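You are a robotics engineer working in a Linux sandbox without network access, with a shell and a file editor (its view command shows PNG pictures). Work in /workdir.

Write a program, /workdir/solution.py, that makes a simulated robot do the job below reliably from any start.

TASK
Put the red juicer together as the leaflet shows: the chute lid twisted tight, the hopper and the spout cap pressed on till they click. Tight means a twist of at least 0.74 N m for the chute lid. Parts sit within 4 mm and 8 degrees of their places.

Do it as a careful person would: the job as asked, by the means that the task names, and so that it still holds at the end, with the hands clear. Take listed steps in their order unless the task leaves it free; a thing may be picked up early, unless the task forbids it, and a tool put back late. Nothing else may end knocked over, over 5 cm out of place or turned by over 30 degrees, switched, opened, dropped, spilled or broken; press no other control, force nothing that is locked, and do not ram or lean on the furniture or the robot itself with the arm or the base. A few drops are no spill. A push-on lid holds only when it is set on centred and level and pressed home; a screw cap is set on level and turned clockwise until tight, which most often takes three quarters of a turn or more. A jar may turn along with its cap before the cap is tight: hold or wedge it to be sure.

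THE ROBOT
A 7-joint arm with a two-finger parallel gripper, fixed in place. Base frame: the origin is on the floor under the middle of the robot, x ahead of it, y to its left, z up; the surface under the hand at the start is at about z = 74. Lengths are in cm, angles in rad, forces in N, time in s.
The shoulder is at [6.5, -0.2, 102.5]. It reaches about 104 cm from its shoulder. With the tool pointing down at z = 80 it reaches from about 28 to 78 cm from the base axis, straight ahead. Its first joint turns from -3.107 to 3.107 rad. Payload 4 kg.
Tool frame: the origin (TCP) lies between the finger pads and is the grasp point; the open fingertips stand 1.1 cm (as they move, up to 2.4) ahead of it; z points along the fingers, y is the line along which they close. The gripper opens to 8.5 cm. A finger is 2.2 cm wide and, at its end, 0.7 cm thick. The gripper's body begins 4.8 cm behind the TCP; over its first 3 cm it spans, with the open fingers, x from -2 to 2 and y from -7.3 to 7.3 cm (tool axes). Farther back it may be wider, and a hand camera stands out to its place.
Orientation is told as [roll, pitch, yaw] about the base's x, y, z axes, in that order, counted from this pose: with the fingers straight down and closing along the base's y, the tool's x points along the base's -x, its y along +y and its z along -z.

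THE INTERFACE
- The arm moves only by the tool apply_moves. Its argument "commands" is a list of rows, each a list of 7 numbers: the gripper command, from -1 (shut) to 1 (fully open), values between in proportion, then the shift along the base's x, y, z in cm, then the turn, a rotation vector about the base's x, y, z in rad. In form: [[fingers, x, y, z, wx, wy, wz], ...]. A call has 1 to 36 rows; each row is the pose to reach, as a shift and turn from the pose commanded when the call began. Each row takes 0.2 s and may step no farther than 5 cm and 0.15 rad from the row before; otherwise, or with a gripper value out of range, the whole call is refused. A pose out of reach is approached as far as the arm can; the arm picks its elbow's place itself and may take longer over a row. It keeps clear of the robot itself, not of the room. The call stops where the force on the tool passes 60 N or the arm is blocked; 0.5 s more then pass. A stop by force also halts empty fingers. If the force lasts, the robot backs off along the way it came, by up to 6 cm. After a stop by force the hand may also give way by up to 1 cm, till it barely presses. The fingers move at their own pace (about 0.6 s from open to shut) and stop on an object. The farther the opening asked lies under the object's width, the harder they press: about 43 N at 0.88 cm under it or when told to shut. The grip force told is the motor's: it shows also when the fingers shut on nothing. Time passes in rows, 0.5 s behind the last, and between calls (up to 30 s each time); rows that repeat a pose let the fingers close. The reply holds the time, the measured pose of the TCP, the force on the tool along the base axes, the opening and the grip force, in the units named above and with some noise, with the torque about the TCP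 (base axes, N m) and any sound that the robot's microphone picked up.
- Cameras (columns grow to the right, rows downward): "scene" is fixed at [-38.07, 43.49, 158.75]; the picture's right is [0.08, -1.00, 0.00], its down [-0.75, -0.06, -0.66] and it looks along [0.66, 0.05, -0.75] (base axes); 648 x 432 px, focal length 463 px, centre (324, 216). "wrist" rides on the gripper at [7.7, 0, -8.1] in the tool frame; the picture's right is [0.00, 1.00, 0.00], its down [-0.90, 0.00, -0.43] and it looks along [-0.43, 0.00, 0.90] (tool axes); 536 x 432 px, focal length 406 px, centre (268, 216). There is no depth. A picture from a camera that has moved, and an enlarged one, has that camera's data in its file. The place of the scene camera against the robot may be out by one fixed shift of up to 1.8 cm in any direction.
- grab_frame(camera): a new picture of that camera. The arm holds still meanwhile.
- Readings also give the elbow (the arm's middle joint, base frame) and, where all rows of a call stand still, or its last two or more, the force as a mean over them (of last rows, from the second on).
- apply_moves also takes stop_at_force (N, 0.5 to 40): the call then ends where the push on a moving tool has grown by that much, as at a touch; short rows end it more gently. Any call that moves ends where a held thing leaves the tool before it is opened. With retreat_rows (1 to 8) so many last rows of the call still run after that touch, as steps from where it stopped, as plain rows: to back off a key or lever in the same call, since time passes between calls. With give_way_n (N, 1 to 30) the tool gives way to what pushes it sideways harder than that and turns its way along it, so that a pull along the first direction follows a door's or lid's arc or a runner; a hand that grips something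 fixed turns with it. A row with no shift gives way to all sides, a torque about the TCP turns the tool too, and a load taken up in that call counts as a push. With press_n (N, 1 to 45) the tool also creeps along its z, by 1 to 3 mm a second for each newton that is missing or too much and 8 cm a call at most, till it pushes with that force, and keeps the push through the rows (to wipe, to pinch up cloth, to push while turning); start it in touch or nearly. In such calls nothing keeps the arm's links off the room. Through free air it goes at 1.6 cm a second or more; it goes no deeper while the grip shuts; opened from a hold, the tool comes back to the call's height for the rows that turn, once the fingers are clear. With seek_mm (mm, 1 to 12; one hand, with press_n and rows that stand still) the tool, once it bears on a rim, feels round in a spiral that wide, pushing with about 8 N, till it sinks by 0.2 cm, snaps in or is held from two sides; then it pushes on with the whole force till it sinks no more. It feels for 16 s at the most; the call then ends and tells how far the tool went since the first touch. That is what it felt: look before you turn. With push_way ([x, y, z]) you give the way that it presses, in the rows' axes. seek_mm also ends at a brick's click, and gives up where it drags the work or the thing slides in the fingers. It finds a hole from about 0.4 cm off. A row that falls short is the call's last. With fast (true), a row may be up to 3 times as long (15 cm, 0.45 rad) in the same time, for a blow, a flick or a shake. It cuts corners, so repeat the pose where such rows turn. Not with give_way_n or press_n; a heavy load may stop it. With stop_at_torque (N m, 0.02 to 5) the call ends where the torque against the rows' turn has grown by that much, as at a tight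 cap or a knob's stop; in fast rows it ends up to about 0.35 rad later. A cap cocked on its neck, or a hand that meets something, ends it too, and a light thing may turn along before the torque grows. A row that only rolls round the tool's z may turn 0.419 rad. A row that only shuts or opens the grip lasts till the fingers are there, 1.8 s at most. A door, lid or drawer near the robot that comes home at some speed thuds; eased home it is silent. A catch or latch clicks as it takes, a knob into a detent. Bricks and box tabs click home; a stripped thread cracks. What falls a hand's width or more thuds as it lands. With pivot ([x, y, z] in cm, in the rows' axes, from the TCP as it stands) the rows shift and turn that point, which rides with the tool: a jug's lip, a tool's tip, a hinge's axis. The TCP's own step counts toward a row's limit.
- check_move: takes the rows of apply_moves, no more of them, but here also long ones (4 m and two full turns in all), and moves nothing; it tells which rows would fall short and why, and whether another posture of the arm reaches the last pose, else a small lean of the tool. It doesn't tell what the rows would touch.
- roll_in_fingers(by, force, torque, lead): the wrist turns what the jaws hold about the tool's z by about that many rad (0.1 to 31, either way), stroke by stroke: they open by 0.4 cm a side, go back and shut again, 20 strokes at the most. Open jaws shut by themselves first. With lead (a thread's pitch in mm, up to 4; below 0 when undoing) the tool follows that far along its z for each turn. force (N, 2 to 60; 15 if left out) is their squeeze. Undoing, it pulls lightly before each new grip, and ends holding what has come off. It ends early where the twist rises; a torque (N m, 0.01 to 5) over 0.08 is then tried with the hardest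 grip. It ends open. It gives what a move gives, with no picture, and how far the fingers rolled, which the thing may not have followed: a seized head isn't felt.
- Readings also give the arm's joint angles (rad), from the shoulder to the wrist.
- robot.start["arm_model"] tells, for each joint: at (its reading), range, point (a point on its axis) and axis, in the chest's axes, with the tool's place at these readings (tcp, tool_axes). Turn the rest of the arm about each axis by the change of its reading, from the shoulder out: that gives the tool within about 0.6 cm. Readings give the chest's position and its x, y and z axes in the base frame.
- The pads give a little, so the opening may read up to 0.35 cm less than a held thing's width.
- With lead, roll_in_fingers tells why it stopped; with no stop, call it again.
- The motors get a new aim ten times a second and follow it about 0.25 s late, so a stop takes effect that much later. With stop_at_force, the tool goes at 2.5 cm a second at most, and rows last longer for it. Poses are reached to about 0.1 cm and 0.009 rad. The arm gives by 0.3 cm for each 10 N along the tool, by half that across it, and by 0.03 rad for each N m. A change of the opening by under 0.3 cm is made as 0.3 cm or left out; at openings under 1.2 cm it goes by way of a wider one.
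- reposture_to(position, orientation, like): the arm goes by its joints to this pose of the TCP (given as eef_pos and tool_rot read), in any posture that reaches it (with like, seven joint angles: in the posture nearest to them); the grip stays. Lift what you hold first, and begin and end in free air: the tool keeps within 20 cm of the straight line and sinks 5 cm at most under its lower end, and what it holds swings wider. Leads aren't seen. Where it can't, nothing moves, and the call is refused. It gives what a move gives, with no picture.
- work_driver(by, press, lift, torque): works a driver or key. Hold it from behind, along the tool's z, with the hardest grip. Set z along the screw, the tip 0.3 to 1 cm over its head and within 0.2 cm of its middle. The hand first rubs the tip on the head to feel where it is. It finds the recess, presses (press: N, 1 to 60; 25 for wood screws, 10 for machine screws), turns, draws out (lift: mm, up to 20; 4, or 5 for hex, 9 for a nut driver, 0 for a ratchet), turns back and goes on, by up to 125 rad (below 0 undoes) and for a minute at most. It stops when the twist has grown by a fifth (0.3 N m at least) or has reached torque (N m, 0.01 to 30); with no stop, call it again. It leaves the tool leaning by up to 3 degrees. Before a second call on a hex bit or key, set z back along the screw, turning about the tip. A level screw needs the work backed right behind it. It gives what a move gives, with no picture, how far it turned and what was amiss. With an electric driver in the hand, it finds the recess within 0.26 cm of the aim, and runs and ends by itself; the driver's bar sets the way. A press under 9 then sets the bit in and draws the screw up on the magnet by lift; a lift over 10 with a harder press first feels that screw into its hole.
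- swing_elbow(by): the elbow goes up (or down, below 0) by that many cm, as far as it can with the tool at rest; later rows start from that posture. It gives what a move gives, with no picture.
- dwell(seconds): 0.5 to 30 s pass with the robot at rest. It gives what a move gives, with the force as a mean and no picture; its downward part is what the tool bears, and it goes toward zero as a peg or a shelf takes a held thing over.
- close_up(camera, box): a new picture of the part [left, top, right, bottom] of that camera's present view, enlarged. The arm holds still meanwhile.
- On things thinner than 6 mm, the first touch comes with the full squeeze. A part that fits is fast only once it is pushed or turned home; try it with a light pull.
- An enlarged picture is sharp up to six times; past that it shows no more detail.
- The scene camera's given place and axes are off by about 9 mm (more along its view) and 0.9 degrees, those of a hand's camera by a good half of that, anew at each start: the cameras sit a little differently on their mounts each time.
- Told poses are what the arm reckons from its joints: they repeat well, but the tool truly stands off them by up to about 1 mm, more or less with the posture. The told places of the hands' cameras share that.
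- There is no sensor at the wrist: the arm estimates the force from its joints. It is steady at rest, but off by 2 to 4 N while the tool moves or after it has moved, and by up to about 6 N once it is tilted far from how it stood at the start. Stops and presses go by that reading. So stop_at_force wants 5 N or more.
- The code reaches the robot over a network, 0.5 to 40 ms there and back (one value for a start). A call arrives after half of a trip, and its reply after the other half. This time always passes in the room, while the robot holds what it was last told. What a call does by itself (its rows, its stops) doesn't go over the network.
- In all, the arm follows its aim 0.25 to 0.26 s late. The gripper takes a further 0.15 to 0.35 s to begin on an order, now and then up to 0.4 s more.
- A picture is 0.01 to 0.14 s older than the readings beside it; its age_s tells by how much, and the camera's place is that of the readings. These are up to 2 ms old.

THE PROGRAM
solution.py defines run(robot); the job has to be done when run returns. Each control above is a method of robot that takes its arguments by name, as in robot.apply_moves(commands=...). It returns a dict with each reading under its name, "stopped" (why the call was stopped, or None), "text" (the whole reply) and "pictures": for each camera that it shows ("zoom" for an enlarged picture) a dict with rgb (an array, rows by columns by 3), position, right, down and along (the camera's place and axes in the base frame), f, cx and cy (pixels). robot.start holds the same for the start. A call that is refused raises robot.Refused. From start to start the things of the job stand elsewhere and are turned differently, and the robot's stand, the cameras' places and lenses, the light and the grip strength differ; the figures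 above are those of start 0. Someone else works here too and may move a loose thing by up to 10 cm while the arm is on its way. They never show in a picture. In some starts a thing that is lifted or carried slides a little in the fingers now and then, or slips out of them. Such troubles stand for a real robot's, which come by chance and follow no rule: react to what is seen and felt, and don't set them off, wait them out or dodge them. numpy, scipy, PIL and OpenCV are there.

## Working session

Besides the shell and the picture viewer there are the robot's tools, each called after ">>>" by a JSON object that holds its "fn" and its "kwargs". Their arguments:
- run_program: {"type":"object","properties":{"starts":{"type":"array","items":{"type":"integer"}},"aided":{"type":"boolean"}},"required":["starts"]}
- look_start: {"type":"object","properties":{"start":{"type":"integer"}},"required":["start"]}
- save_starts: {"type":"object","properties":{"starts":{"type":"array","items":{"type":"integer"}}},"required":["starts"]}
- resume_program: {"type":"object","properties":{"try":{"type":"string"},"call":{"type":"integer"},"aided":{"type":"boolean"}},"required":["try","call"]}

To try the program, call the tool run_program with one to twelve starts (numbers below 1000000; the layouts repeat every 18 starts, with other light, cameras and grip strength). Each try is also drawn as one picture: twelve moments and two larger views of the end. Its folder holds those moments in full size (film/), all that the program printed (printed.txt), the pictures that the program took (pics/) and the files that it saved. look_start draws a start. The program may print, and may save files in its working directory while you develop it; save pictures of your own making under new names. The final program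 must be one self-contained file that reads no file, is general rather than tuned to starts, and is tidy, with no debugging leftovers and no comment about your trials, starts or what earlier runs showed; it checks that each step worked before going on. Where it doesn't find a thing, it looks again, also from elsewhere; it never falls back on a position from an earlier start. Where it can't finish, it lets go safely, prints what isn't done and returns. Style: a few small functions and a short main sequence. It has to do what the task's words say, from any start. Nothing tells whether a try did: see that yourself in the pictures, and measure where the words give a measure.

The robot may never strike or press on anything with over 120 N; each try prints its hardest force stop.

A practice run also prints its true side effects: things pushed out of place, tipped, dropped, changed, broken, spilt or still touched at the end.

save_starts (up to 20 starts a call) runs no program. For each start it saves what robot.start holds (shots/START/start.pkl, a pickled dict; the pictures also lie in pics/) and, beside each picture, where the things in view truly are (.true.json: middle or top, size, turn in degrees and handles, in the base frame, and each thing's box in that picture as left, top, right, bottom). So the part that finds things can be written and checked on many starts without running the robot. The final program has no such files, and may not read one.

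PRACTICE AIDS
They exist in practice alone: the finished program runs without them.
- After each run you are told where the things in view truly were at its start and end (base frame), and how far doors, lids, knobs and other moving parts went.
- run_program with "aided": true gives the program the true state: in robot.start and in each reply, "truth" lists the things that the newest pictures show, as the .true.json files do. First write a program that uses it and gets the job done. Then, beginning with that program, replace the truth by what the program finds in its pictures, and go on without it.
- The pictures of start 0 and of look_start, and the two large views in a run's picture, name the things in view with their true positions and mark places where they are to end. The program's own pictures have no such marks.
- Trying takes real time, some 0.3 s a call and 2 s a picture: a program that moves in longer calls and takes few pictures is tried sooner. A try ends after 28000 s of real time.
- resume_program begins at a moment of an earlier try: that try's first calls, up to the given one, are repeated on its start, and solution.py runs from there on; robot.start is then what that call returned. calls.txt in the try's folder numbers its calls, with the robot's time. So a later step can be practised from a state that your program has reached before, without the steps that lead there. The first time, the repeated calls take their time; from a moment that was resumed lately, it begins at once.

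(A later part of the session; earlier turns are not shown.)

```bash
cd /workdir && awk '/===== chute lid/,0' runs/023_start37/log.txt | grep -v "   part" | sed -n '1,24p' | cut -c1-220; echo; awk '/===== chute lid/,0' runs/023_start38/log.txt | grep -v "   part" | cut -c1-170 | head -50
```

```text
===== chute lid t 321.8 cpu 67
 #212 apply 13 [55.07, 23.57, 92.43] [0.0, 0.003, -2.263] F [-1.1, -0.3, -1.0] T [-0.01, -0.17, 0.16] w 7.63 0.0 q 0.4 0.7 0.0 1.3 -0.0 1.2 0.4 
 #213 picture 59 set_in grasp locate look
   fit chute lid 0.76 miss [0.04 0.01 0.03] yaw 0 tilt 0
 #214 apply 2 [55.19, 23.49, 87.95] [0.002, 0.002, -2.255] F [-1.7, 0.6, -0.9] T [-0.01, -0.25, 0.18] w 7.63 0.0 q 0.4 0.7 -0.0 1.4 0.0 1.0 0.4 
 #215 apply 1 [55.15, 23.49, 87.81] [0.002, 0.002, -2.265] F [-2.1, 0.7, -0.6] T [-0.04, -0.21, 0.15] w 7.63 0.2 q 0.4 0.7 -0.0 1.4 0.0 1.0 0.4 
 #216 picture 60 set_in grasp locate look
   fit chute lid 0.81 miss [0.05 0.03 0.02] yaw 0 tilt 0
 #217 apply 9 8 [55.12, 23.53, 83.42] [0.002, 0.002, -2.257] F [-0.7, 1.3, 0.8] T [-0.24, -0.11, -0.01] w 7.63 0.0 q 0.4 0.8 -0.0 1.4 0.0 0.9 0.4 
 #218 apply 3 [55.11, 23.53, 83.41] [0.004, 0.002, -2.257] F [-0.6, 1.3, 0.5] T [-0.24, -0.14, -0.04] w 5.61 31.9 q 0.4 0.8 -0.0 1.4 0.0 0.9 0.4 ['mean force: [-0.63, 1.18, 0.85]']
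 #219 apply 3 [55.17, 23.53, 85.48] [0.002, -0.002, -2.257] F [-1.5, 0.1, -1.6] T [-0.05, -0.36, 0.01] w 5.61 32.0 q 0.4 0.7 -0.0 1.4 0.0 1.0 0.4 
 #220 picture 61 fit set_in grip look
   fit chute lid 0.85 miss [0.1  0.05 0.14] yaw 0 tilt 0
 #221 apply 15 [25.83, 47.42, 108.86] [-0.012, 0.016, -2.201] F [-2.4, 1.5, 4.5] T [0.1, -0.02, -0.05] w 0.0 23.7 q 1.1 0.5 -0.1 1.1 0.0 1.6 -0.3 ['stopped in row 15: the held thing left the tool; the commanded pose is n
Trying again: the arm was stopped: stopped in row 15: the held thing left the tool; the commanded pose is now the measured one.
 #222 apply 3 [25.86, 47.38, 108.83] [-0.016, 0.016, -2.201] F [-1.5, -0.4, -0.6] T [-0.01, -0.24, 0.13] w 6.76 0.1 q 1.1 0.5 -0.1 1.1 0.0 1.6 -0.3 ['mean force: [-1.29, -0.24, -0.19]', 'heard: thud']
 #223 apply 8 [26.0, 47.08, 119.49] [-0.005, 0.009, -2.199] F [-1.7, 0.5, -0.7] T [-0.1, -0.1, -0.01] w 6.76 0.1 q 1.1 0.5 -0.1 0.6 0.1 2.0 -0.3 ['heard: crash']
 #224 apply 12 [46.21, 23.78, 109.47] [0.0, 0.403, -2.609] F [0.3, -1.2, -2.0] T [0.3, 0.12, 0.2] w 8.53 0.1 q 0.6 0.1 0.1 1.7 -0.0 1.0 0.0 
 #225 apply 1 [46.24, 23.81, 109.35] [0.0, 0.403, -2.609] F [0.6, -1.0, -1.8] T [0.27, 0.15, 0.21] w 8.53 0.0 q 0.6 0.1 0.1 1.7 -0.0 1.0 0.0 
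 #226 picture 62 find_again views_round view look
 #227 apply 7 [62.14, 38.74, 109.44] [-0.002, 0.396, -2.543] F [0.4, -1.2, -1.4] T [0.25, -0.02, 0.06] w 8.53 0.0 q 0.6 0.6 0.1 0.9 -0.1 1.2 0.0 
 #228 apply 1 [62.15, 38.93, 109.26] [-0.002, 0.396, -2.534] F [0.6, 0.0, -1.0] T [0.05, 0.08, 0.08] w 8.53 0.0 q 0.6 0.6 0.1 0.9 -0.1 1.2 0.0 
 #229 apply 1 [62.08, 38.85, 109.31] [0.005, 0.402, -2.541] F [0.7, 1.1, -1.0] T [-0.12, 0.07, 0.11] w 8.53 0.0 q 0.6 0.6 0.1 0.9 -0.1 1.2 0.0 
 #230 apply 1 [62.15, 38.94, 109.48] [-0.002, 0.396, -2.534] F [-0.7, 0.8, -0.8] T [-0.15, -0.07, 0.12] w 8.53 0.1 q 0.6 0.6 0.1 0.9 -0.1 1.2 0.0 

===== chute lid t 459.1 cpu 95
 #325 apply 14 [69.39, 45.45, 91.57] [-0.005, 0.52, -2.496] F [2.1, 0.5, -1.5] T [0.04, 0.29, -0.01] w 7.6 0.0 q 0.6 0.9 -0.2 1.0 0.1 0.7 -0.0 
 #326 apply 1 [69.2, 45.47, 91.56] [0.005, 0.527, -2.492] F [2.2, 0.0, -1.9] T [0.25, 0.12, 0.21] w 7.6 0.1 q 0.6 0.9 -0.1 1.0 0.2 0.7 -0.1 
 #327 picture 69 set_in grasp locate look
   fit chute lid 0.82 miss [ 0.06 -0.06  0.06] yaw 0 tilt 0
 #328 apply 2 [71.22, 46.87, 87.55] [-0.004, 0.523, -2.498] F [1.5, -0.6, -0.4] T [0.3, 0.36, 0.17] w 7.6 0.1 q 0.6 1.0 -0.1 0.9 0.1 0.7 -0.0 
 #329 picture 70 set_in grasp locate look
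   fit chute lid 0.79 miss [ 0.03 -0.05  0.13] yaw 0 tilt 0
 #330 apply 9 8 [72.92, 48.15, 83.79] [-0.004, 0.523, -2.498] F [1.1, -0.2, -1.1] T [0.12, 0.27, 0.09] w 7.6 0.0 q 0.6 1.1 -0.1 0.8 0.1 0.7 -0.0 
 #331 apply 3 [72.87, 48.11, 83.76] [0.002, 0.52, -2.494] F [1.3, 0.6, -0.9] T [0.14, 0.32, 0.14] w 5.47 34.6 q 0.6 1.1 -0.1 0.8 0.2 0.7 -0.0 ['mean force: [1.24, 0.27, -
 #332 apply 3 [72.86, 48.11, 85.8] [0.0, 0.52, -2.496] F [1.7, -0.2, -2.3] T [0.1, 0.33, 0.04] w 5.47 34.5 q 0.6 1.1 -0.1 0.8 0.1 0.7 -0.0 
 #333 picture 71 fit set_in grip look
   fit chute lid 0.61 miss [0.01 0.01 0.41] yaw 0 tilt 0
Trying again: there is no free way.
 #334 apply 1 [72.87, 48.09, 85.92] [0.002, 0.532, -2.494] F [1.6, 0.1, -2.3] T [0.0, 0.13, -0.08] w 5.47 34.8 q 0.6 1.1 -0.1 0.8 0.1 0.7 -0.0 
 #335 apply 11 6 [72.95, 48.18, 83.77] [0.002, 0.531, -2.494] F [2.8, 0.3, 0.4] T [0.06, 0.48, 0.32] w 5.47 35.0 q 0.6 1.1 -0.1 0.8 0.2 0.7 -0.0 ["stopped in row 11: the 
 #336 apply 3 [72.95, 48.18, 83.79] [0.002, 0.531, -2.494] F [2.5, 0.0, -0.6] T [0.11, 0.36, 0.26] w 6.69 0.1 q 0.6 1.1 -0.1 0.8 0.2 0.7 -0.0 ['mean force: [2.57, 0.02, -
 #337 apply 8 [70.07, 46.02, 93.93] [0.002, 0.534, -2.494] F [1.5, -0.2, -1.0] T [0.13, 0.33, 0.22] w 6.69 0.0 q 0.6 0.9 -0.1 0.9 0.1 0.8 -0.0 
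 #338 apply 13 [54.37, 18.9, 109.31] [-0.002, 0.399, -2.768] F [0.9, 0.8, -1.9] T [0.12, 0.3, 0.0] w 8.48 0.1 q 0.3 0.2 -0.1 1.5 0.0 1.0 -0.0 
 #339 apply 1 [54.4, 19.06, 109.45] [0.0, 0.399, -2.768] F [1.1, 0.3, -1.7] T [0.05, 0.15, 0.11] w 8.48 0.1 q 0.3 0.2 -0.1 1.5 0.0 1.0 -0.0 
 #340 apply 1 [54.4, 18.95, 109.33] [0.0, 0.398, -2.768] F [1.1, 0.4, -1.5] T [0.05, 0.41, 0.07] w 8.48 0.1 q 0.3 0.2 -0.1 1.5 0.0 1.0 -0.0 
 #341 picture 72 find_again views_round view look
 #342 apply 7 [70.49, 33.75, 109.34] [0.004, 0.396, -2.656] F [1.2, -0.1, -1.6] T [0.17, 0.04, 0.04] w 8.48 0.0 q 0.4 0.8 -0.1 0.6 0.1 1.4 -0.0 
 #343 apply 1 [70.71, 33.66, 109.43] [-0.005, 0.403, -2.66] F [0.7, 0.3, -1.8] T [0.14, 0.12, -0.08] w 8.48 0.0 q 0.4 0.8 -0.1 0.6 0.1 1.4 -0.0 
 #344 apply 1 [70.55, 33.75, 109.31] [0.002, 0.408, -2.667] F [0.6, -0.5, -1.0] T [0.13, 0.16, 0.05] w 8.48 0.0 q 0.4 0.8 -0.1 0.6 0.1 1.3 -0.0 
 #345 apply 1 [70.66, 33.75, 109.43] [0.002, 0.398, -2.656] F [0.6, 0.1, -0.7] T [0.06, 0.29, 0.02] w 8.48 0.0 q 0.4 0.8 -0.1 0.6 0.1 1.4 -0.0 
 #346 picture 73 find_again views_round view look
 #347 apply 9 [48.63, 54.52, 109.37] [-0.004, 0.4, -2.234] F [1.5, 0.3, -0.9] T [0.03, 0.25, 0.07] w 8.48 0.0 q 0.8 0.7 -0.2 0.8 0.2 1.2 -0.1 
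 #348 picture 74 find_again views_round view look
 #349 apply 9 [27.19, 73.5, 108.94] [-0.004, 0.499, -1.857] F [1.2, -0.5, -1.9] T [0.36, 0.26, 0.26] w 8.48 0.1 q 1.2 0.8 -0.3 0.6 0.2 1.2 -0.1 
 #350 apply 1 [27.12, 73.62, 108.98] [0.007, 0.501, -1.845] F [1.3, -1.5, -1.9] T [0.5, 0.14, 0.13] w 8.48 0.1 q 1.2 0.8 -0.3 0.6 0.2 1.2 -0.1 
 #351 picture 75 find_again views_round view look
 #352 apply 5 [13.79, 63.36, 109.49] [0.002, 0.402, -1.691] F [0.6, 0.5, -0.4] T [0.19, 0.25, 0.09] w 8.48 0.1 q 1.3 0.5 -0.3 1.1 0.2 1.1 -0.1 
 #353 apply 1 [13.64, 63.37, 109.33] [0.0, 0.402, -1.691] F [0.3, 0.2, -0.6] T [0.35, 0.18, 0.0] w 8.48 0.0 q 1.3 0.5 -0.3 1.1 0.2 1.1 -0.1 
 #354 apply 1 [13.8, 63.39, 109.33] [-0.002, 0.391, -1.691] F [-0.1, 0.1, -1.4] T [0.25, 0.06, 0.06] w 8.48 0.0 q 1.3 0.5 -0.3 1.1 0.2 1.2 -0.1 
 #355 apply 1 [13.82, 63.37, 109.45] [0.0, 0.4, -1.691] F [0.0, 0.1, -1.5] T [0.21, 0.25, 0.04] w 8.48 0.1 q 1.3 0.5 -0.3 1.1 0.2 1.1 -0.1 
 #356 picture 76 find_again views_round view look
 #357 apply 9 [33.95, 40.88, 109.39] [-0.007, 0.403, -2.174] F [1.0, 0.9, -0.5] T [-0.22, 0.25, 0.1] w 8.48 0.1 q 0.8 0.2 -0.2 1.6 0.0 1.0 -0.0 
 #358 picture 77 find_again views_round view look
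   juicer miss [ 0.08 -0.03  0.05] yaw -0 tilt 0
 #359 apply 14 [69.31, 45.5, 91.55] [0.005, 0.526, -2.487] F [1.0, -0.2, -1.3] T [0.13, 0.21, -0.02] w 7.6 0.0 q 0.6 0.9 -0.1 1.0 0.0 0.7 0.0 
 #360 apply 1 [69.39, 45.36, 91.48] [0.003, 0.526, -2.487] F [1.2, 0.0, -1.3] T [0.03, 0.06, 0.23] w 7.6 0.0 q 0.6 0.9 -0.1 1.0 0.0 0.7 0.0 
 #361 apply 1 [69.42, 45.36, 91.55] [-0.004, 0.52, -2.492] F [1.6, -0.1, -1.3] T [0.18, 0.22, 0.3] w 7.6 0.0 q 0.6 0.9 -0.1 1.0 0.0 0.7 0.0 
 #362 picture 78 set_in grasp locate look
   fit chute lid 0.82 miss [ 0.02 -0.02  0.06] yaw 0 tilt 0
 #363 apply 2 [71.26, 46.88, 87.57] [-0.004, 0.518, -2.482] F [1.0, -0.2, -1.4] T [0.23, 0.24, 0.34] w 7.6 0.0 q 0.6 1.0 -0.1 0.9 0.0 0.7 0.0 
 #364 apply 1 [71.21, 46.93, 87.54] [0.003, 0.525, -2.487] F [1.6, 0.1, -1.7] T [0.36, 0.2, -0.01] w 7.6 0.1 q 0.6 1.0 -0.1 0.9 0.0 0.7 0.0 
 #365 apply 1 [71.3, 46.78, 87.56] [0.003, 0.524, -2.487] F [1.8, 0.0, -1.9] T [0.2, 0.04, 0.11] w 7.6 0.1 q 0.6 1.0 -0.1 0.9 0.0 0.7 0.0 
 #366 apply 1 [71.18, 46.8, 87.54] [0.004, 0.525, -2.478] F [1.7, -0.3, -1.6] T [0.24, 0.19, 0.31] w 7.6 0.0 q 0.6 1.0 -0.1 0.9 0.0 0.7 0.0 
 #367 picture 79 set_in grasp locate look
```

```bash
cd /workdir && f() { awk "/===== $2/,/===== $3/" runs/023_start$1/log.txt | grep -v "   part\|juicer" | sed 's/ T \[[^]]*\]//; s/ q [-0-9. ]*/ /' ; }; echo 49; f 49 "juicing bowl" "spout cap" | sed -n '1,30p' | cut -c1-130; echo 46; f 46 "spout cap" "wiper" | sed -n '8,44p' | cut -c1-130; echo 40; grep -B3 -A3 "left the tool" runs/023_start40/log.txt | cut -c1-150; grep -A14 "juicer" runs/023_start40/log.txt | grep -i "juicer\|pusher"; grep -A14 "juicer" runs/023_start46/log.txt | grep -i "juicer\|pusher"; grep -A14 "juicer" runs/023_start49/log.txt | grep -i "juicer\|cap"
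```

```text
49
===== juicing bowl t 402.4 cpu 176
 #240 apply 15 [49.71, 48.61, 89.52] [-0.002, -0.005, -0.876] F [-1.1, 0.2, -0.3] w 2.81 0.0 
 #241 apply 1 [49.72, 48.75, 89.65] [0.007, 0.005, -0.885] F [0.2, -1.0, -1.4] w 2.81 0.0 
 #242 apply 1 [49.65, 48.68, 89.61] [-0.002, 0.005, -0.876] F [0.6, 0.7, -1.2] w 2.81 0.1 
 #243 picture 56 set_in grasp locate look
   fit juicing bowl 0.71 miss [0.13 0.02 0.07] yaw -0 tilt 0
 #244 apply 3 [49.77, 48.67, 84.43] [-0.002, -0.005, -0.885] F [-0.2, 1.5, -1.3] w 2.81 0.1 
 #245 apply 1 [49.67, 48.77, 84.41] [-0.002, -0.005, -0.885] F [-0.2, 0.9, -0.5] w 2.81 0.0 
 #246 picture 57 set_in grasp locate look
   fit juicing bowl 0.67 miss [0.04 0.03 0.07] yaw -1 tilt 0
 #247 apply 8 8 [49.69, 48.71, 80.49] [0.0, 0.002, -0.878] F [-0.8, 2.1, 0.8] w 2.81 0.1 
 #248 apply 3 [49.67, 48.76, 80.61] [0.0, 0.0, -0.878] F [-1.4, 0.8, -0.7] w 0.4 37.2 ['mean force: [-1.17, 1.03, -0.29]']
 #249 apply 3 [49.73, 48.72, 82.6] [0.002, 0.005, -0.878] F [-1.0, 0.2, -5.2] w 0.4 37.6 
 #250 picture 58 fit set_in grip look
   fit juicing bowl 0.62 miss [0.04 0.06 0.1 ] yaw -1 tilt 0
 #251 apply 16 [44.51, 18.79, 98.56] [0.003, 0.014, -2.425] F [-1.4, 0.7, -2.3] w 0.4 37.7 
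 #252 apply 1 [44.71, 18.84, 98.6] [0.002, 0.005, -2.423] F [-0.8, 0.4, -3.8] w 0.4 38.3 
 #253 apply 1 [44.62, 18.79, 98.67] [-0.002, 0.007, -2.424] F [-0.6, 0.2, -2.5] w 0.4 37.8 
 #254 picture 59 fit set_in grip look
   fit juicing bowl 0.59 miss [0.05 0.03 0.08] yaw -1 tilt 1
   fit motor base 0.32 miss [ 0.1  -0.01  0.05] yaw -1 tilt 0
 #255 apply 13 6 [44.61, 18.78, 93.67] [0.003, 0.007, -2.426] F [-1.3, -1.9, -0.8] w 0.36 37.4 
 #256 apply 12 5 [44.61, 18.79, 93.7] [0.004, 0.003, -2.424] F [-1.1, -0.7, -2.3] w 0.36 37.4 ["stopped in row 3: the force on the
 #257 apply 1 [44.78, 18.7, 94.02] [-0.002, 0.004, -2.426] F [-3.5, -0.1, -4.7] w 0.36 37.4 
 #258 apply 1 [44.77, 18.7, 94.05] [0.0, 0.005, -2.424] F [-3.0, -0.6, -5.5] w 0.36 37.6 
 #259 apply 1 [44.77, 18.8, 94.05] [0.009, -0.002, -2.423] F [-2.8, -1.6, -5.6] w 0.36 36.9 
 #260 apply 1 [44.77, 18.71, 94.14] [-0.002, 0.005, -2.423] F [-5.9, 0.7, -4.5] w 0.36 36.7 
 #261 apply 2 6 [44.79, 18.79, 93.94] [0.007, 0.002, -2.43] F [-3.1, -2.1, -1.4] w 0.36 36.9 ["stopped in row 2: the force on the 
 #262 apply 1 [44.75, 18.77, 94.18] [0.004, 0.005, -2.424] F [-6.3, -3.1, -7.1] w 0.36 37.7 
 #263 apply 1 [44.74, 18.84, 94.28] [0.004, 0.004, -2.423] F [-6.0, -6.0, -6.4] w 0.36 36.8 
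46
 #254 apply 3 [25.77, 32.94, 78.95] [-0.002, -0.001, -1.264] F [0.1, -1.4, -0.1] w 4.29 0.1 
 #255 picture 56 set_in grasp locate look
   fit spout cap 0.41 miss [0.08 0.1  0.04] yaw 0 tilt 0
 #256 apply 5 8 [25.73, 32.99, 76.65] [0.0, 0.0, -1.272] F [0.2, -0.8, -1.4] w 4.29 0.1 
 #257 apply 3 [25.73, 32.98, 76.65] [0.0, 0.0, -1.274] F [0.4, -1.0, -1.4] w 2.4 36.8 ['mean force: [0.34, -0.92, -1.28]']
 #258 apply 3 [25.74, 32.98, 78.68] [0.004, 0.002, -1.274] F [0.2, -1.7, -0.2] w 2.4 36.8 
 #259 picture 57 fit set_in grip look
   fit spout cap 0.45 miss [ 0.08 -0.06 -0.1 ] yaw 0 tilt 0
   fit spout cap 0.45 miss [ 0.08 -0.06 -0.1 ] yaw 0 tilt 0
 #260 apply 9 [32.4, 40.39, 94.96] [0.002, 0.003, -0.77] F [-0.3, -1.2, -1.2] w 2.4 37.2 
 #261 swing 10 [32.45, 40.32, 94.92] [0.002, 0.002, -0.772] F [-0.8, -1.4, -1.5] w 2.4 36.7 ['out of reach, approached as far as t
 #262 picture 58 fit set_in grip look
   fit spout cap 0.54 miss [-0.07  0.04  0.03] yaw 0 tilt 0
   fit motor base 0.34 miss [-0.3   0.02  0.05] yaw -0 tilt 0
 #263 apply 1 [32.44, 40.35, 93.75] [0.002, 0.003, -0.772] F [-0.4, -1.4, -1.0] w 2.4 37.0 
 #264 apply 7 [32.44, 40.57, 92.67] [0.002, 0.0, -0.77] F [-0.9, -0.2, 3.5] w 2.4 36.3 
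 #265 apply 2 [32.54, 40.44, 92.66] [0.002, 0.0, -0.77] F [-1.5, 1.0, 4.1] w 2.4 36.7 
 #266 apply 2 [32.64, 40.38, 92.69] [0.0, 0.0, -0.77] F [-3.0, 1.1, 3.7] w 2.4 37.3 
 #267 apply 2 [32.69, 40.33, 92.67] [0.002, 0.0, -0.77] F [-2.1, 1.2, 2.9] w 2.4 36.9 
 #268 apply 2 [32.81, 40.17, 92.69] [0.002, 0.0, -0.77] F [-2.0, 0.7, 3.7] w 2.4 36.7 
 #269 apply 2 [32.89, 40.13, 92.7] [0.002, 0.002, -0.77] F [-2.6, 0.3, 4.5] w 2.4 36.6 
 #270 apply 2 [32.98, 40.0, 92.68] [0.002, 0.002, -0.77] F [-2.5, 1.3, 4.1] w 2.4 36.6 
 #271 apply 2 [33.11, 39.84, 92.67] [-0.002, 0.0, -0.766] F [-1.8, 0.1, 3.0] w 2.4 36.6 
 #272 apply 2 [33.24, 39.77, 92.69] [-0.002, 0.0, -0.766] F [-1.6, -0.1, 2.6] w 2.4 36.4 
Trying again: the spout cap did not click.
 #273 apply 9 [25.86, 32.77, 78.85] [0.002, -0.004, -1.265] F [0.2, -0.9, -0.1] w 2.4 36.2 
 #274 apply 1 [25.74, 33.02, 79.21] [-0.007, 0.0, -1.274] F [0.5, -1.2, -0.4] w 2.4 36.8 
 #275 apply 1 [25.71, 33.01, 79.12] [0.001, -0.003, -1.265] F [0.4, -1.0, -0.3] w 2.4 37.4 
 #276 apply 10 6 [25.76, 32.92, 76.66] [0.004, 0.003, -1.265] F [-1.0, -0.4, 0.8] w 2.4 36.7 ["stopped in row 10: the force on the
 #277 apply 3 [25.77, 32.92, 76.66] [0.004, 0.003, -1.265] F [-0.9, -0.5, 0.1] w 3.56 0.0 ['mean force: [-0.88, -0.45, 0.26]']
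 #278 apply 6 [25.7, 32.93, 85.62] [0.005, 0.005, -1.267] F [-0.7, -2.1, -1.2] w 3.56 0.0 
 #279 apply 22 [60.05, 10.82, 109.37] [-0.004, 0.396, -2.948] F [-0.1, -1.8, -1.5] w 8.53 0.0 
 #280 picture 59 find_again views_round view look
 #281 apply 6 [72.4, 24.84, 108.94] [0.0, 0.499, -2.782] F [-1.1, -0.6, -0.9] w 8.53 0.0 
 #282 apply 1 [72.41, 24.86, 109.1] [-0.002, 0.501, -2.782] F [-1.3, -1.1, -1.6] w 8.53 0.0 
 #283 apply 1 [72.29, 24.89, 108.99] [-0.002, 0.501, -2.782] F [-1.8, -1.5, -1.1] w 8.53 0.1 
 #284 apply 1 [72.41, 24.89, 108.99] [-0.002, 0.501, -2.782] F [-1.0, -2.2, -2.2] w 8.53 0.1 
40
   fit cone strainer 0.70 miss [ 0.08  0.07 -0.  ] yaw 0 tilt 0
 #251 apply 4 8 [36.25, 57.94, 81.05] [-0.261, 0.0, -2.312] F [-1.3, -1.6, 1.3] T [0.27, -0.19, 0.09] w 2.27 0.1 q 0.9 1.0 -0.3 1.0 -0.0 1.1 -0.1 
 #252 apply 3 [36.26, 57.96, 81.07] [-0.255, 0.0, -2.313] F [-1.6, -0.8, 1.8] T [0.13, -0.2, 0.08] w 0.35 28.8 q 0.9 1.0 -0.3 1.0 -0.0 1.1 -0.2 ['mean
 #253 apply 3 [36.22, 57.96, 83.03] [-0.253, 0.0, -2.313] F [-0.4, -0.4, 1.3] T [-0.05, -0.2, 0.02] w 0.0 25.6 q 0.9 1.0 -0.3 1.0 -0.0 1.1 -0.2 ['stop
Trying again: the arm was stopped: stopped in row 3: the held thing left the tool; the commanded pose is now the measured one.
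 #254 apply 3 [36.22, 57.96, 83.03] [-0.253, 0.0, -2.313] F [-0.5, -0.4, 1.3] T [-0.05, -0.21, 0.02] w 1.67 0.0 q 0.9 1.0 -0.3 1.0 -0.0 1.1 -0.2 ['mea
 #255 apply 6 [37.5, 56.77, 91.22] [-0.253, 0.0, -2.313] F [-0.5, 0.3, 0.7] T [-0.12, -0.05, 0.05] w 1.67 0.1 q 0.8 0.9 -0.3 0.9 -0.0 1.3 -0.2 
 #256 apply 18 [58.35, 14.62, 109.41] [0.0, 0.401, -2.868] F [0.5, -0.9, 0.3] T [0.18, 0.19, 0.16] w 8.53 0.1 q 0.2 0.3 -0.0 1.5 0.0 1.0 -0.0 
--
 #384 apply 24 6 [38.21, 37.04, 106.46] [0.0, 0.002, -2.292] F [-0.1, -0.9, 1.8] T [0.2, -0.09, 0.09] w 4.67 0.2 q 0.8 0.4 -0.1 1.2 0.1 1.5 -0.0 ["sto
 #385 apply 8 15 [0, 0, -1] [38.22, 37.04, 106.3] [0.0, 0.012, -2.291] F [-1.0, -1.9, 14.3] T [0.21, 0.0, 0.14] w 4.81 2.4 q 0.8 0.4 -0.1 1.2 0.1 1.4 
 #386 apply 8 27 [0, 0, -1] [38.19, 37.04, 106.28] [-0.002, 0.008, -2.292] F [-2.2, -1.7, 29.0] T [-0.14, 0.39, 0.06] w 4.51 6.4 q 0.8 0.4 -0.1 1.2 0.
 #387 apply 7 [38.26, 36.96, 108.65] [0.0, -0.002, -2.292] F [0.1, -0.8, 0.4] T [0.16, 0.01, 0.04] w 4.75 0.1 q 0.8 0.4 -0.1 1.2 0.1 1.5 -0.0 ['stoppe
 #388 apply 6 [38.23, 37.02, 116.71] [0.0, -0.002, -2.292] F [0.2, -0.7, 1.7] T [0.02, 0.01, -0.04] w 4.72 0.0 q 0.8 0.5 -0.1 0.9 0.1 1.8 -0.0 
 #389 picture 96 press_hopper verify locate look
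   fit feed hopper 0.85 miss [0.12 0.07 0.03] yaw 0 tilt 0
   juicer miss [0.53 0.1  0.05] yaw -0 tilt 0
   juicer miss [0.38 0.17 0.05] yaw 179 tilt 0
   part food pusher 0.65 miss [0.08 0.14 0.  ] yaw 0 tilt 0
   juicer miss [-0.01  0.09  0.05] yaw 0 tilt 0
   part food pusher MISSING
   juicer miss [-0.01  0.08  0.05] yaw 0 tilt 0
   part food pusher 0.62 miss [0.06 0.14 0.  ] yaw 0 tilt 0
   juicer miss [-0.04  0.08  0.05] yaw -0 tilt 0
   part food pusher 0.64 miss [0.09 0.14 0.  ] yaw 0 tilt 0
The juicer is put together.
   juicer miss [-0.2  -0.    0.05] yaw 0 tilt 0
   juicer miss [-0.02 -0.01  0.05] yaw 0 tilt 0
   part food pusher 0.39 miss [-0.03 -0.11  0.  ] yaw 0 tilt 0
   juicer miss [-0.    0.    0.05] yaw -0 tilt 0
   part food pusher MISSING
   juicer miss [-0.03 -0.01  0.05] yaw 0 tilt 0
   part food pusher 0.45 miss [-0.05 -0.1   0.  ] yaw 0 tilt 0
   juicer miss [ 0.02 -0.    0.05] yaw 0 tilt 0
   part food pusher 0.39 miss [-0.   -0.09  0.  ] yaw 0 tilt 0
The juicer is put together.
   juicer miss [-0.06  0.15  0.05] yaw -1 tilt 0
   juicer miss [0.11 0.07 0.05] yaw -0 tilt 0
   part spout cap 0.27 miss [0.06 0.27 0.05] yaw 0 tilt 0
   juicer miss [0.13 0.06 0.05] yaw -0 tilt 0
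   part spout cap 0.37 miss [0.04 0.22 0.05] yaw 0 tilt 0
   juicer miss [0.15 0.14 0.05] yaw -1 tilt 0
   part spout cap 0.37 miss [0.07 0.12 0.05] yaw 0 tilt 0
   juicer miss [0.13 0.1  0.05] yaw -0 tilt 0
   part spout cap 0.43 miss [0.02 0.11 0.05] yaw 0 tilt 0
   juicer miss [0.12 0.09 0.05] yaw -1 tilt 0
   part spout cap 0.33 miss [0.05 0.13 0.05] yaw 0 tilt 0
   juicer miss [0.12 0.08 0.05] yaw -0 tilt 0
   part spout cap 0.41 miss [0.02 0.1  0.05] yaw 0 tilt 0
The juicer is put together.
```

```bash
cd /workdir && ls && cat build.sh && wc -l src/* && cat src/a_model.py src/b_plan.py
```

```text
__pycache__
ba.py
build.sh
cal.pkl
cal0.npy
cal1.py
data.py
exp.py
geo.pkl
geo.py
lab.py
lib0.py
meas.py
old
ortho.py
ov.py
ov2.py
ov3.py
ov4.py
pics
rel.py
rep.py
runs
rz.pkl
rz.py
rz2.py
rz3.py
rz4.py
selfcal.pkl
shots
solution.py
src
start0
t1.py
t10.pkl
t10.py
t2.pkl
t2.py
t2b.py
t3.py
t4.py
t5.pkl
t5.py
t6.py
t7.pkl
t7.py
t8.py
t9.py
t_plan.py
tools.py
v.py
yz.py
cd /workdir/src && cat a_model.py d_shapes.py b_plan.py c_arm.py d_sight.py d_fit.py d_find.py e_eye.py f_job.py "$@" > ../solution.py
  118 src/a_model.py
  152 src/b_plan.py
   78 src/c_arm.py
   97 src/d_find.py
   80 src/d_fit.py
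   60 src/d_shapes.py
  165 src/d_sight.py
   66 src/dbg.py
   39 src/e_eye.py
   44 src/e_stub.py
  276 src/f_job.py
   21 src/y.py
 1196 total
"""Put the red juicer together as its leaflet shows. Lengths in cm, angles in rad."""
from contextlib import suppress
from dataclasses import dataclass
from functools import cache
from itertools import product
from operator import itemgetter

import cv2
import numpy as np
from scipy.ndimage import binary_opening, gaussian_filter, label, maximum_filter
from scipy.optimize import least_squares
from scipy.spatial.transform import Rotation

# ---------------------------------------------------------------- the juicer

TABLE = 74.0
BASE, BOWL = "motor base", "juicing bowl"


@dataclass
class Grasp:
    """How a part is held: across its axis, or by its wall where an offset is given."""
    top: float            # height of the upper end of the contact
    depth: float          # how far the fingers reach down from there
    width: float          # opening that is read when they hold
    play: float           # how much wider they open to come near
    offset: float = 0.0   # radius of the wall
    lean: float = 0.0     # slope of the wall
    squeeze: float = 0.0  # opening asked for the hold


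@dataclass
class Step:
    """Where a part goes."""
    parent: str
    place: tuple          # of its foot, in the parent's frame
    grasp: Grasp
    turns: int = 36       # in how many ways round it fits
    drop: float = 0.0     # let go this much higher, as the fingers do not fit into the bowl


STEPS = {
    "juice beaker": Step(BASE, (-11.8, 0, 0.6), Grasp(9.5, 3.0, 7.9, 0.6)),
    "pulp beaker": Step(BASE, (11.8, 0, 0.6), Grasp(9.5, 3.0, 7.9, 0.6)),
    "froth sieve": Step("juice beaker", (0, 0, 7.9), Grasp(3.1, 1.1, 7.2, 1.3)),
    "shaft seal": Step(BASE, (0, 0, 12.5), Grasp(1.4, 1.15, 3.0, 2.0, squeeze=2.68)),
    "juicing bowl": Step(BASE, (0, 0, 12.5), Grasp(7.2, 3.0, 0.45, 2.3, offset=5.74), turns=1),
    "spout cap": Step("juicing bowl", (-10.4, 0, 3.0), Grasp(1.8, 1.45, 2.35, 1.9)),
    "wiper cage": Step("juicing bowl", (0, 0, 1.1), Grasp(5.0, 0.9, 0.5, 2.0, offset=5.12), turns=2, drop=2.15),
    "cone strainer": Step("juicing bowl", (0, 0, 1.1), Grasp(5.6, 0.9, 0.5, 1.8, offset=4.23, lean=0.26), drop=1.4),
    "screw auger": Step(BASE, (0, 0, 14.0), Grasp(8.6, 2.1, 1.9, 2.6)),
    "chute lid": Step("juicing bowl", (0, 0, 6.3), Grasp(11.2, 3.6, 5.5, 2.1)),
    "feed hopper": Step("chute lid", (0, 0, 10.1), Grasp(4.4, 1.0, 0.5, 1.6, offset=4.87)),
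    "food pusher": Step("feed hopper", (0, 0, -5.4), Grasp(11.0, 2.9, 3.0, 2.5)),
}

# The room that each part takes up, as upright posts: place along its x, radius, height.
POSTS = {
    BASE: [(0, 6.9, 13.3), (0, 0.7, 16.5), (-11.8, 4.3, 1.0), (11.8, 4.3, 1.0)],
    "juice beaker": [(0, 4.0, 9.5)],
    "pulp beaker": [(0, 4.0, 9.5)],
    "froth sieve": [(0, 4.35, 3.1)],
    "shaft seal": [(0, 1.6, 1.4)],
    "juicing bowl": [(0, 5.9, 7.2), (-10.4, 1.2, 4.2), (-7.5, 1.1, 2.9), (7.5, 2.0, 4.0), (10, 2.0, 4.0)],
    "spout cap": [(0, 1.25, 2.1)],
    "wiper cage": [(0, 5.35, 5.0)],
    "cone strainer": [(0, 4.45, 5.6)],
    "screw auger": [(0, 3.75, 6.0), (0, 1.0, 8.8)],
    "chute lid": [(0, 6.3, 2.0), (0, 4.5, 3.3), (0, 2.7, 11.2)],
    "feed hopper": [(0, 5.1, 4.4)],
    "food pusher": [(0, 2.8, 7.6), (0, 1.5, 11.2)],
}


class Trouble(Exception):
    """A step did not go as it should."""


# ---------------------------------------------------------------- poses

UP = np.array([0.0, 0.0, 1.0])
FINGERS_DOWN = np.diag([-1.0, 1.0, -1.0, 1.0])
TURNS = np.arange(36) * np.pi / 18
first = itemgetter(0)


def frame(position=(0, 0, 0), roll=0.0, pitch=0.0, yaw=0.0):
    """A 4 x 4 pose from a place and turns about x, y and z; from arrays, an array of them."""
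    angles = np.stack(np.broadcast_arrays(roll, pitch, yaw), -1)
    pose = np.tile(np.eye(4), np.broadcast_shapes(np.shape(position)[:-1], angles.shape[:-1]) + (1, 1))
    pose[..., :3, :3] = Rotation.from_euler("xyz", angles.reshape(-1, 3)).as_matrix().reshape(angles.shape + (3,))
    pose[..., :3, 3] = position
    return pose


def raised(pose, by):
    return frame(by * UP) @ pose


def backed(hand, by):
    return hand @ frame(-by * UP)


def placed(pose, points):
    return np.asarray(points) @ pose[:3, :3].T + pose[:3, 3]


def heading(pose):
    return np.arctan2(pose[1, 0], pose[0, 0])


def apart(pose, other):
    """How far two poses are apart, seen from above."""
    return np.linalg.norm((pose - other)[:2, 3])


def unit(vectors):
    return vectors / np.linalg.norm(vectors, axis=-1, keepdims=True)


# ---------------------------------------------------------------- reach and clearance

SHOULDER = np.array([6.0, 0.0, 102.5])
UPPER_ARM, FOREARM, WRIST_TO_TCP = 42.1, 31.4, 30.95


def tip_ahead(width):
    """How far the fingertips stand ahead of the TCP at this opening."""
    return 2.4 - 1.3 * (width / 8.5) ** 2


def wrist_and_forearm(hands):
    """For tool poses: the wrist's place from the shoulder, and the forearm's direction with the elbow up."""
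    wrist = hands[..., :3, 3] - WRIST_TO_TCP * hands[..., :3, 2] - SHOULDER
    span = np.linalg.norm(wrist, axis=-1, keepdims=True)
    droop = np.arccos(np.clip((span ** 2 + FOREARM ** 2 - UPPER_ARM ** 2) / (2 * span * FOREARM), -1, 1))
    slope = np.arcsin(wrist[..., 2:] / span) - droop
    return wrist, np.cos(slope) * unit(wrist * [1, 1, 0]) + np.sin(slope) * UP


def reachable(hands):
    """Whether the arm gets to these tool poses with its joints clear of their ends."""
    wrist, forearm = wrist_and_forearm(hands)
    bend = np.arccos((forearm * hands[..., :3, 2]).sum(-1))
    hinge = unit(np.cross(forearm, hands[..., :3, 2]))
    roll = np.arccos(np.clip(-(hinge * hands[..., :3, 1]).sum(-1), -1, 1))
    span, away = np.linalg.norm(wrist, axis=-1), np.linalg.norm(wrist[..., :2], axis=-1)
    return (span < 71.5) & (span > 27) & (away > 17) & (bend > 0.35) & (bend < 1.92) & (roll < 2.6)


def hand_balls(width):
    """The hand, its camera and the wrist as balls (x, y, z, radius) in the tool frame."""
    side, tip = width / 2, tip_ahead(width)
    half = [(0.5, side + 0.4, tip - 0.7, 0.7), (-0.5, side + 0.4, tip - 0.7, 0.7),
            (0, side + 0.4, tip - 2.4, 1.2), (0, side + 1.3, tip - 5.2, 2.0),
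            (0, 4.6 + side / 6, -7.0, 2.0), (6.0, 2.5, -16.0, 2.6)]
    middle = [(0, 0, -8.0, 3.2), (8.3, 0, -9.4, 2.3), (-5.3, 0, -11.5, 2.3)]
    middle += [(0, 0, -back, 4.6) for back in (13, 19, 25, 31)]
    return np.array(half + [(x, -y, z, r) for x, y, z, r in half] + middle)


def laden_balls(name, grip):
    """The balls of the hand and of the foot of the part that it holds."""
    foot = [(x + (radius - 1) * np.cos(a), (radius - 1) * np.sin(a), 1.0)
            for x, radius, _ in POSTS[name] for a in TURNS[::3 if radius > 3 else 9]]
    foot = np.c_[placed(np.linalg.inv(grip), foot), np.ones(len(foot))]
    return np.vstack([hand_balls(STEPS[name].grasp.width), foot])


def clearance(hands, balls, posts):
    """For each tool pose: the least gap of the balls and the forearm to upright posts (x, y, radius, top)."""
    wrist, forearm = wrist_and_forearm(hands)
    arm = (SHOULDER + wrist)[..., None, :] - np.array([[8.0], [16], [24], [32]]) * forearm[..., None, :]
    centres = np.einsum("...ij,bj->...bi", hands[..., :3, :3], balls[:, :3]) + hands[..., None, :3, 3]
    x, y, z = np.moveaxis(np.concatenate([centres, arm], -2), -1, 0)[..., None]
    beside, above = np.hypot(x - posts[:, 0], y - posts[:, 1]) - posts[:, 2], z - posts[:, 3]
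    gaps = np.hypot(beside.clip(0), above.clip(0)) + np.maximum(beside, above).clip(None, 0)
    return (gaps.min(-1, initial=99) - np.r_[balls[:, 3], [5.5] * 4]).min(-1)


def coordinates(hands):
    """Place, roll, pitch and yaw of tool poses; the yaw is counted within the wrist's range."""
    angles = Rotation.from_matrix((hands @ FINGERS_DOWN)[..., :3, :3]).as_euler("xyz")
    wrist, _ = wrist_and_forearm(hands)
    bearing = np.arctan2(wrist[..., 1], wrist[..., 0])
    angles[..., 2] = bearing - (bearing - angles[..., 2]) % (2 * np.pi)
    return np.concatenate([hands[..., :3, 3], angles], -1)


def poses(coords):
    """The reverse of coordinates."""
    return frame(coords[..., :3], *np.moveaxis(coords[..., 3:], -1, 0)) @ FINGERS_DOWN


def route(start, goal, balls, posts, walls):
    """Tool poses that go up, straight across and down, as low as clears everything; or None."""
    begin, last = coordinates(start), coordinates(goal)
    share = np.linspace(0, 1, 25)
    heights = np.arange(min(begin[2], last[2]), 130, 1.0)
    options = []
    for early, late in ((0, 1), (0.4, 1), (0, 0.6), (0.8, 1), (0, 0.2), (0.4, 0.6)):
        line = begin + share[:, None] * (last - begin)
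        line[:, 3:] = begin[3:] + np.clip((share - early) / (late - early), 0, 1)[:, None] * (last - begin)[3:]
        grid = np.repeat(line[:, None], len(heights), 1)
        grid[..., 2] = heights
        lowest = np.where(clearance(poses(grid), balls, posts) < 1.5, heights + 1, heights[0]).max(1)
        lowest[[0, -1]] = np.maximum(lowest[[0, -1]], line[[0, -1], 2])
        lowest = np.maximum.reduce([lowest, np.r_[0, lowest[:-1]], np.r_[lowest[1:], 0]])
        line[:, 2] = np.minimum(np.maximum.accumulate(lowest), np.maximum.accumulate(lowest[::-1])[::-1])
        hands = poses(line)
        if reachable(hands)[2:].all():
            gaps = clearance(hands, balls, walls)
            squeeze = min(3.0, gaps[0], gaps[-1]) - gaps.min()
            options.append((squeeze, [*hands, goal]))
            if squeeze < 0.3:
                break
    return min(options, key=first)[1] if options else None


def grip_pose(grasp, yaw, pitch=0.0, side=1):
    """The tool's pose in the frame of the part that it holds."""
    depth = (grasp.depth - 1.1 * abs(np.sin(pitch))) / np.cos(pitch)
    contact = frame((0, side * grasp.offset, grasp.top), roll=-side * grasp.lean)
    return backed(frame(yaw=yaw) @ contact @ frame(pitch=pitch) @ FINGERS_DOWN, tip_ahead(grasp.width) - depth)


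def rating(ways, balls, posts, walls):
    """The cost of each of several ways (pose along the way, way, 4, 4): low where there is room."""
    gap = clearance(ways, balls, posts).min(0)
    cost = -gap.clip(None, 2.5) - clearance(ways, balls, walls).min(0).clip(-6, 4)
    return np.where(reachable(ways).all(0) & (gap > 0.3), cost, np.inf)


def spout_in_view(grips):
    """At which grips of the bowl the wrist camera sees one of its spouts, and so how it is turned."""
    spouts = np.linalg.inv(grips) @ np.transpose([(9, 0, 3, 1), (-9, 0, 3, 1)])
    return ((spouts[:, 0] > 0) & (abs(spouts[:, 1]) < 7.5)).any(1)


def grip_options(name, pose, seat, rise, posts, posts_at_seat, walls):
    """Pairs of a grip and the seat turned to suit it, best first."""
    step, options = STEPS[name], []
    grasp = step.grasp
    fits = (np.arange(36)[:, None] - np.arange(36)) % (36 // step.turns) == 0
    if name == BOWL:
        fits &= abs(np.cos(TURNS))[:, None] > 0.6
    for pitch in np.radians(np.arange(-36, 43, 6)):
        for side in (1, -1) if grasp.offset else (1,):
            grips = grip_pose(grasp, TURNS, pitch, side)
            take, put = pose @ grips, raised(seat, step.drop) @ grips
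            balls = hand_balls(grasp.width + grasp.play)
            to_take = rating(np.array([take, backed(take, 4), backed(take, 9), raised(take, 14)]), balls, posts, walls)
            to_put = rating(np.array([put, raised(put, rise + 1), raised(backed(put, 7), 2)]), balls, posts_at_seat, walls)
            to_take += 3 * (name == BOWL) * ~spout_in_view(grips)
            yaw_take, yaw_put = coordinates(take)[:, 5], coordinates(put)[:, 5]
            cost = (to_take + 0.15 * abs(yaw_take + 2.3))[:, None] + to_put + 0.15 * abs(yaw_put + 2.3)
            cost += 8 * abs(pitch) + 0.3 * abs(yaw_take[:, None] - yaw_put)
            options += [(cost[i, j], grips[i], TURNS[j] - TURNS[i]) for i, j in np.argwhere(fits & np.isfinite(cost))]
    return [(grip, seat @ frame(yaw=turn)) for _, grip, turn in sorted(options, key=first)[:40]]


def viewpoint(mount, target, distance, posts, walls, yaw, pitch):
    """A free tool pose, near this yaw and pitch, whose camera looks at the target from that far."""
    yaws, pitches = (grid.ravel() for grid in np.meshgrid(TURNS - np.pi, np.arange(-0.2, 1.1, 0.1)))
    hands = frame(pitch=pitches, yaw=yaw + yaws) @ FINGERS_DOWN
    hands[:, :3, 3] = target - (hands @ mount @ [0, 0, distance, 1])[:, :3]
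    cost = rating(hands[None], hand_balls(8.5), posts, walls) + 2 * abs(yaws) + 6 * abs(pitches - pitch)
    if np.isinf(cost.min()):
        raise Trouble("there is no place to look from")
    return hands[cost.argmin()]
```

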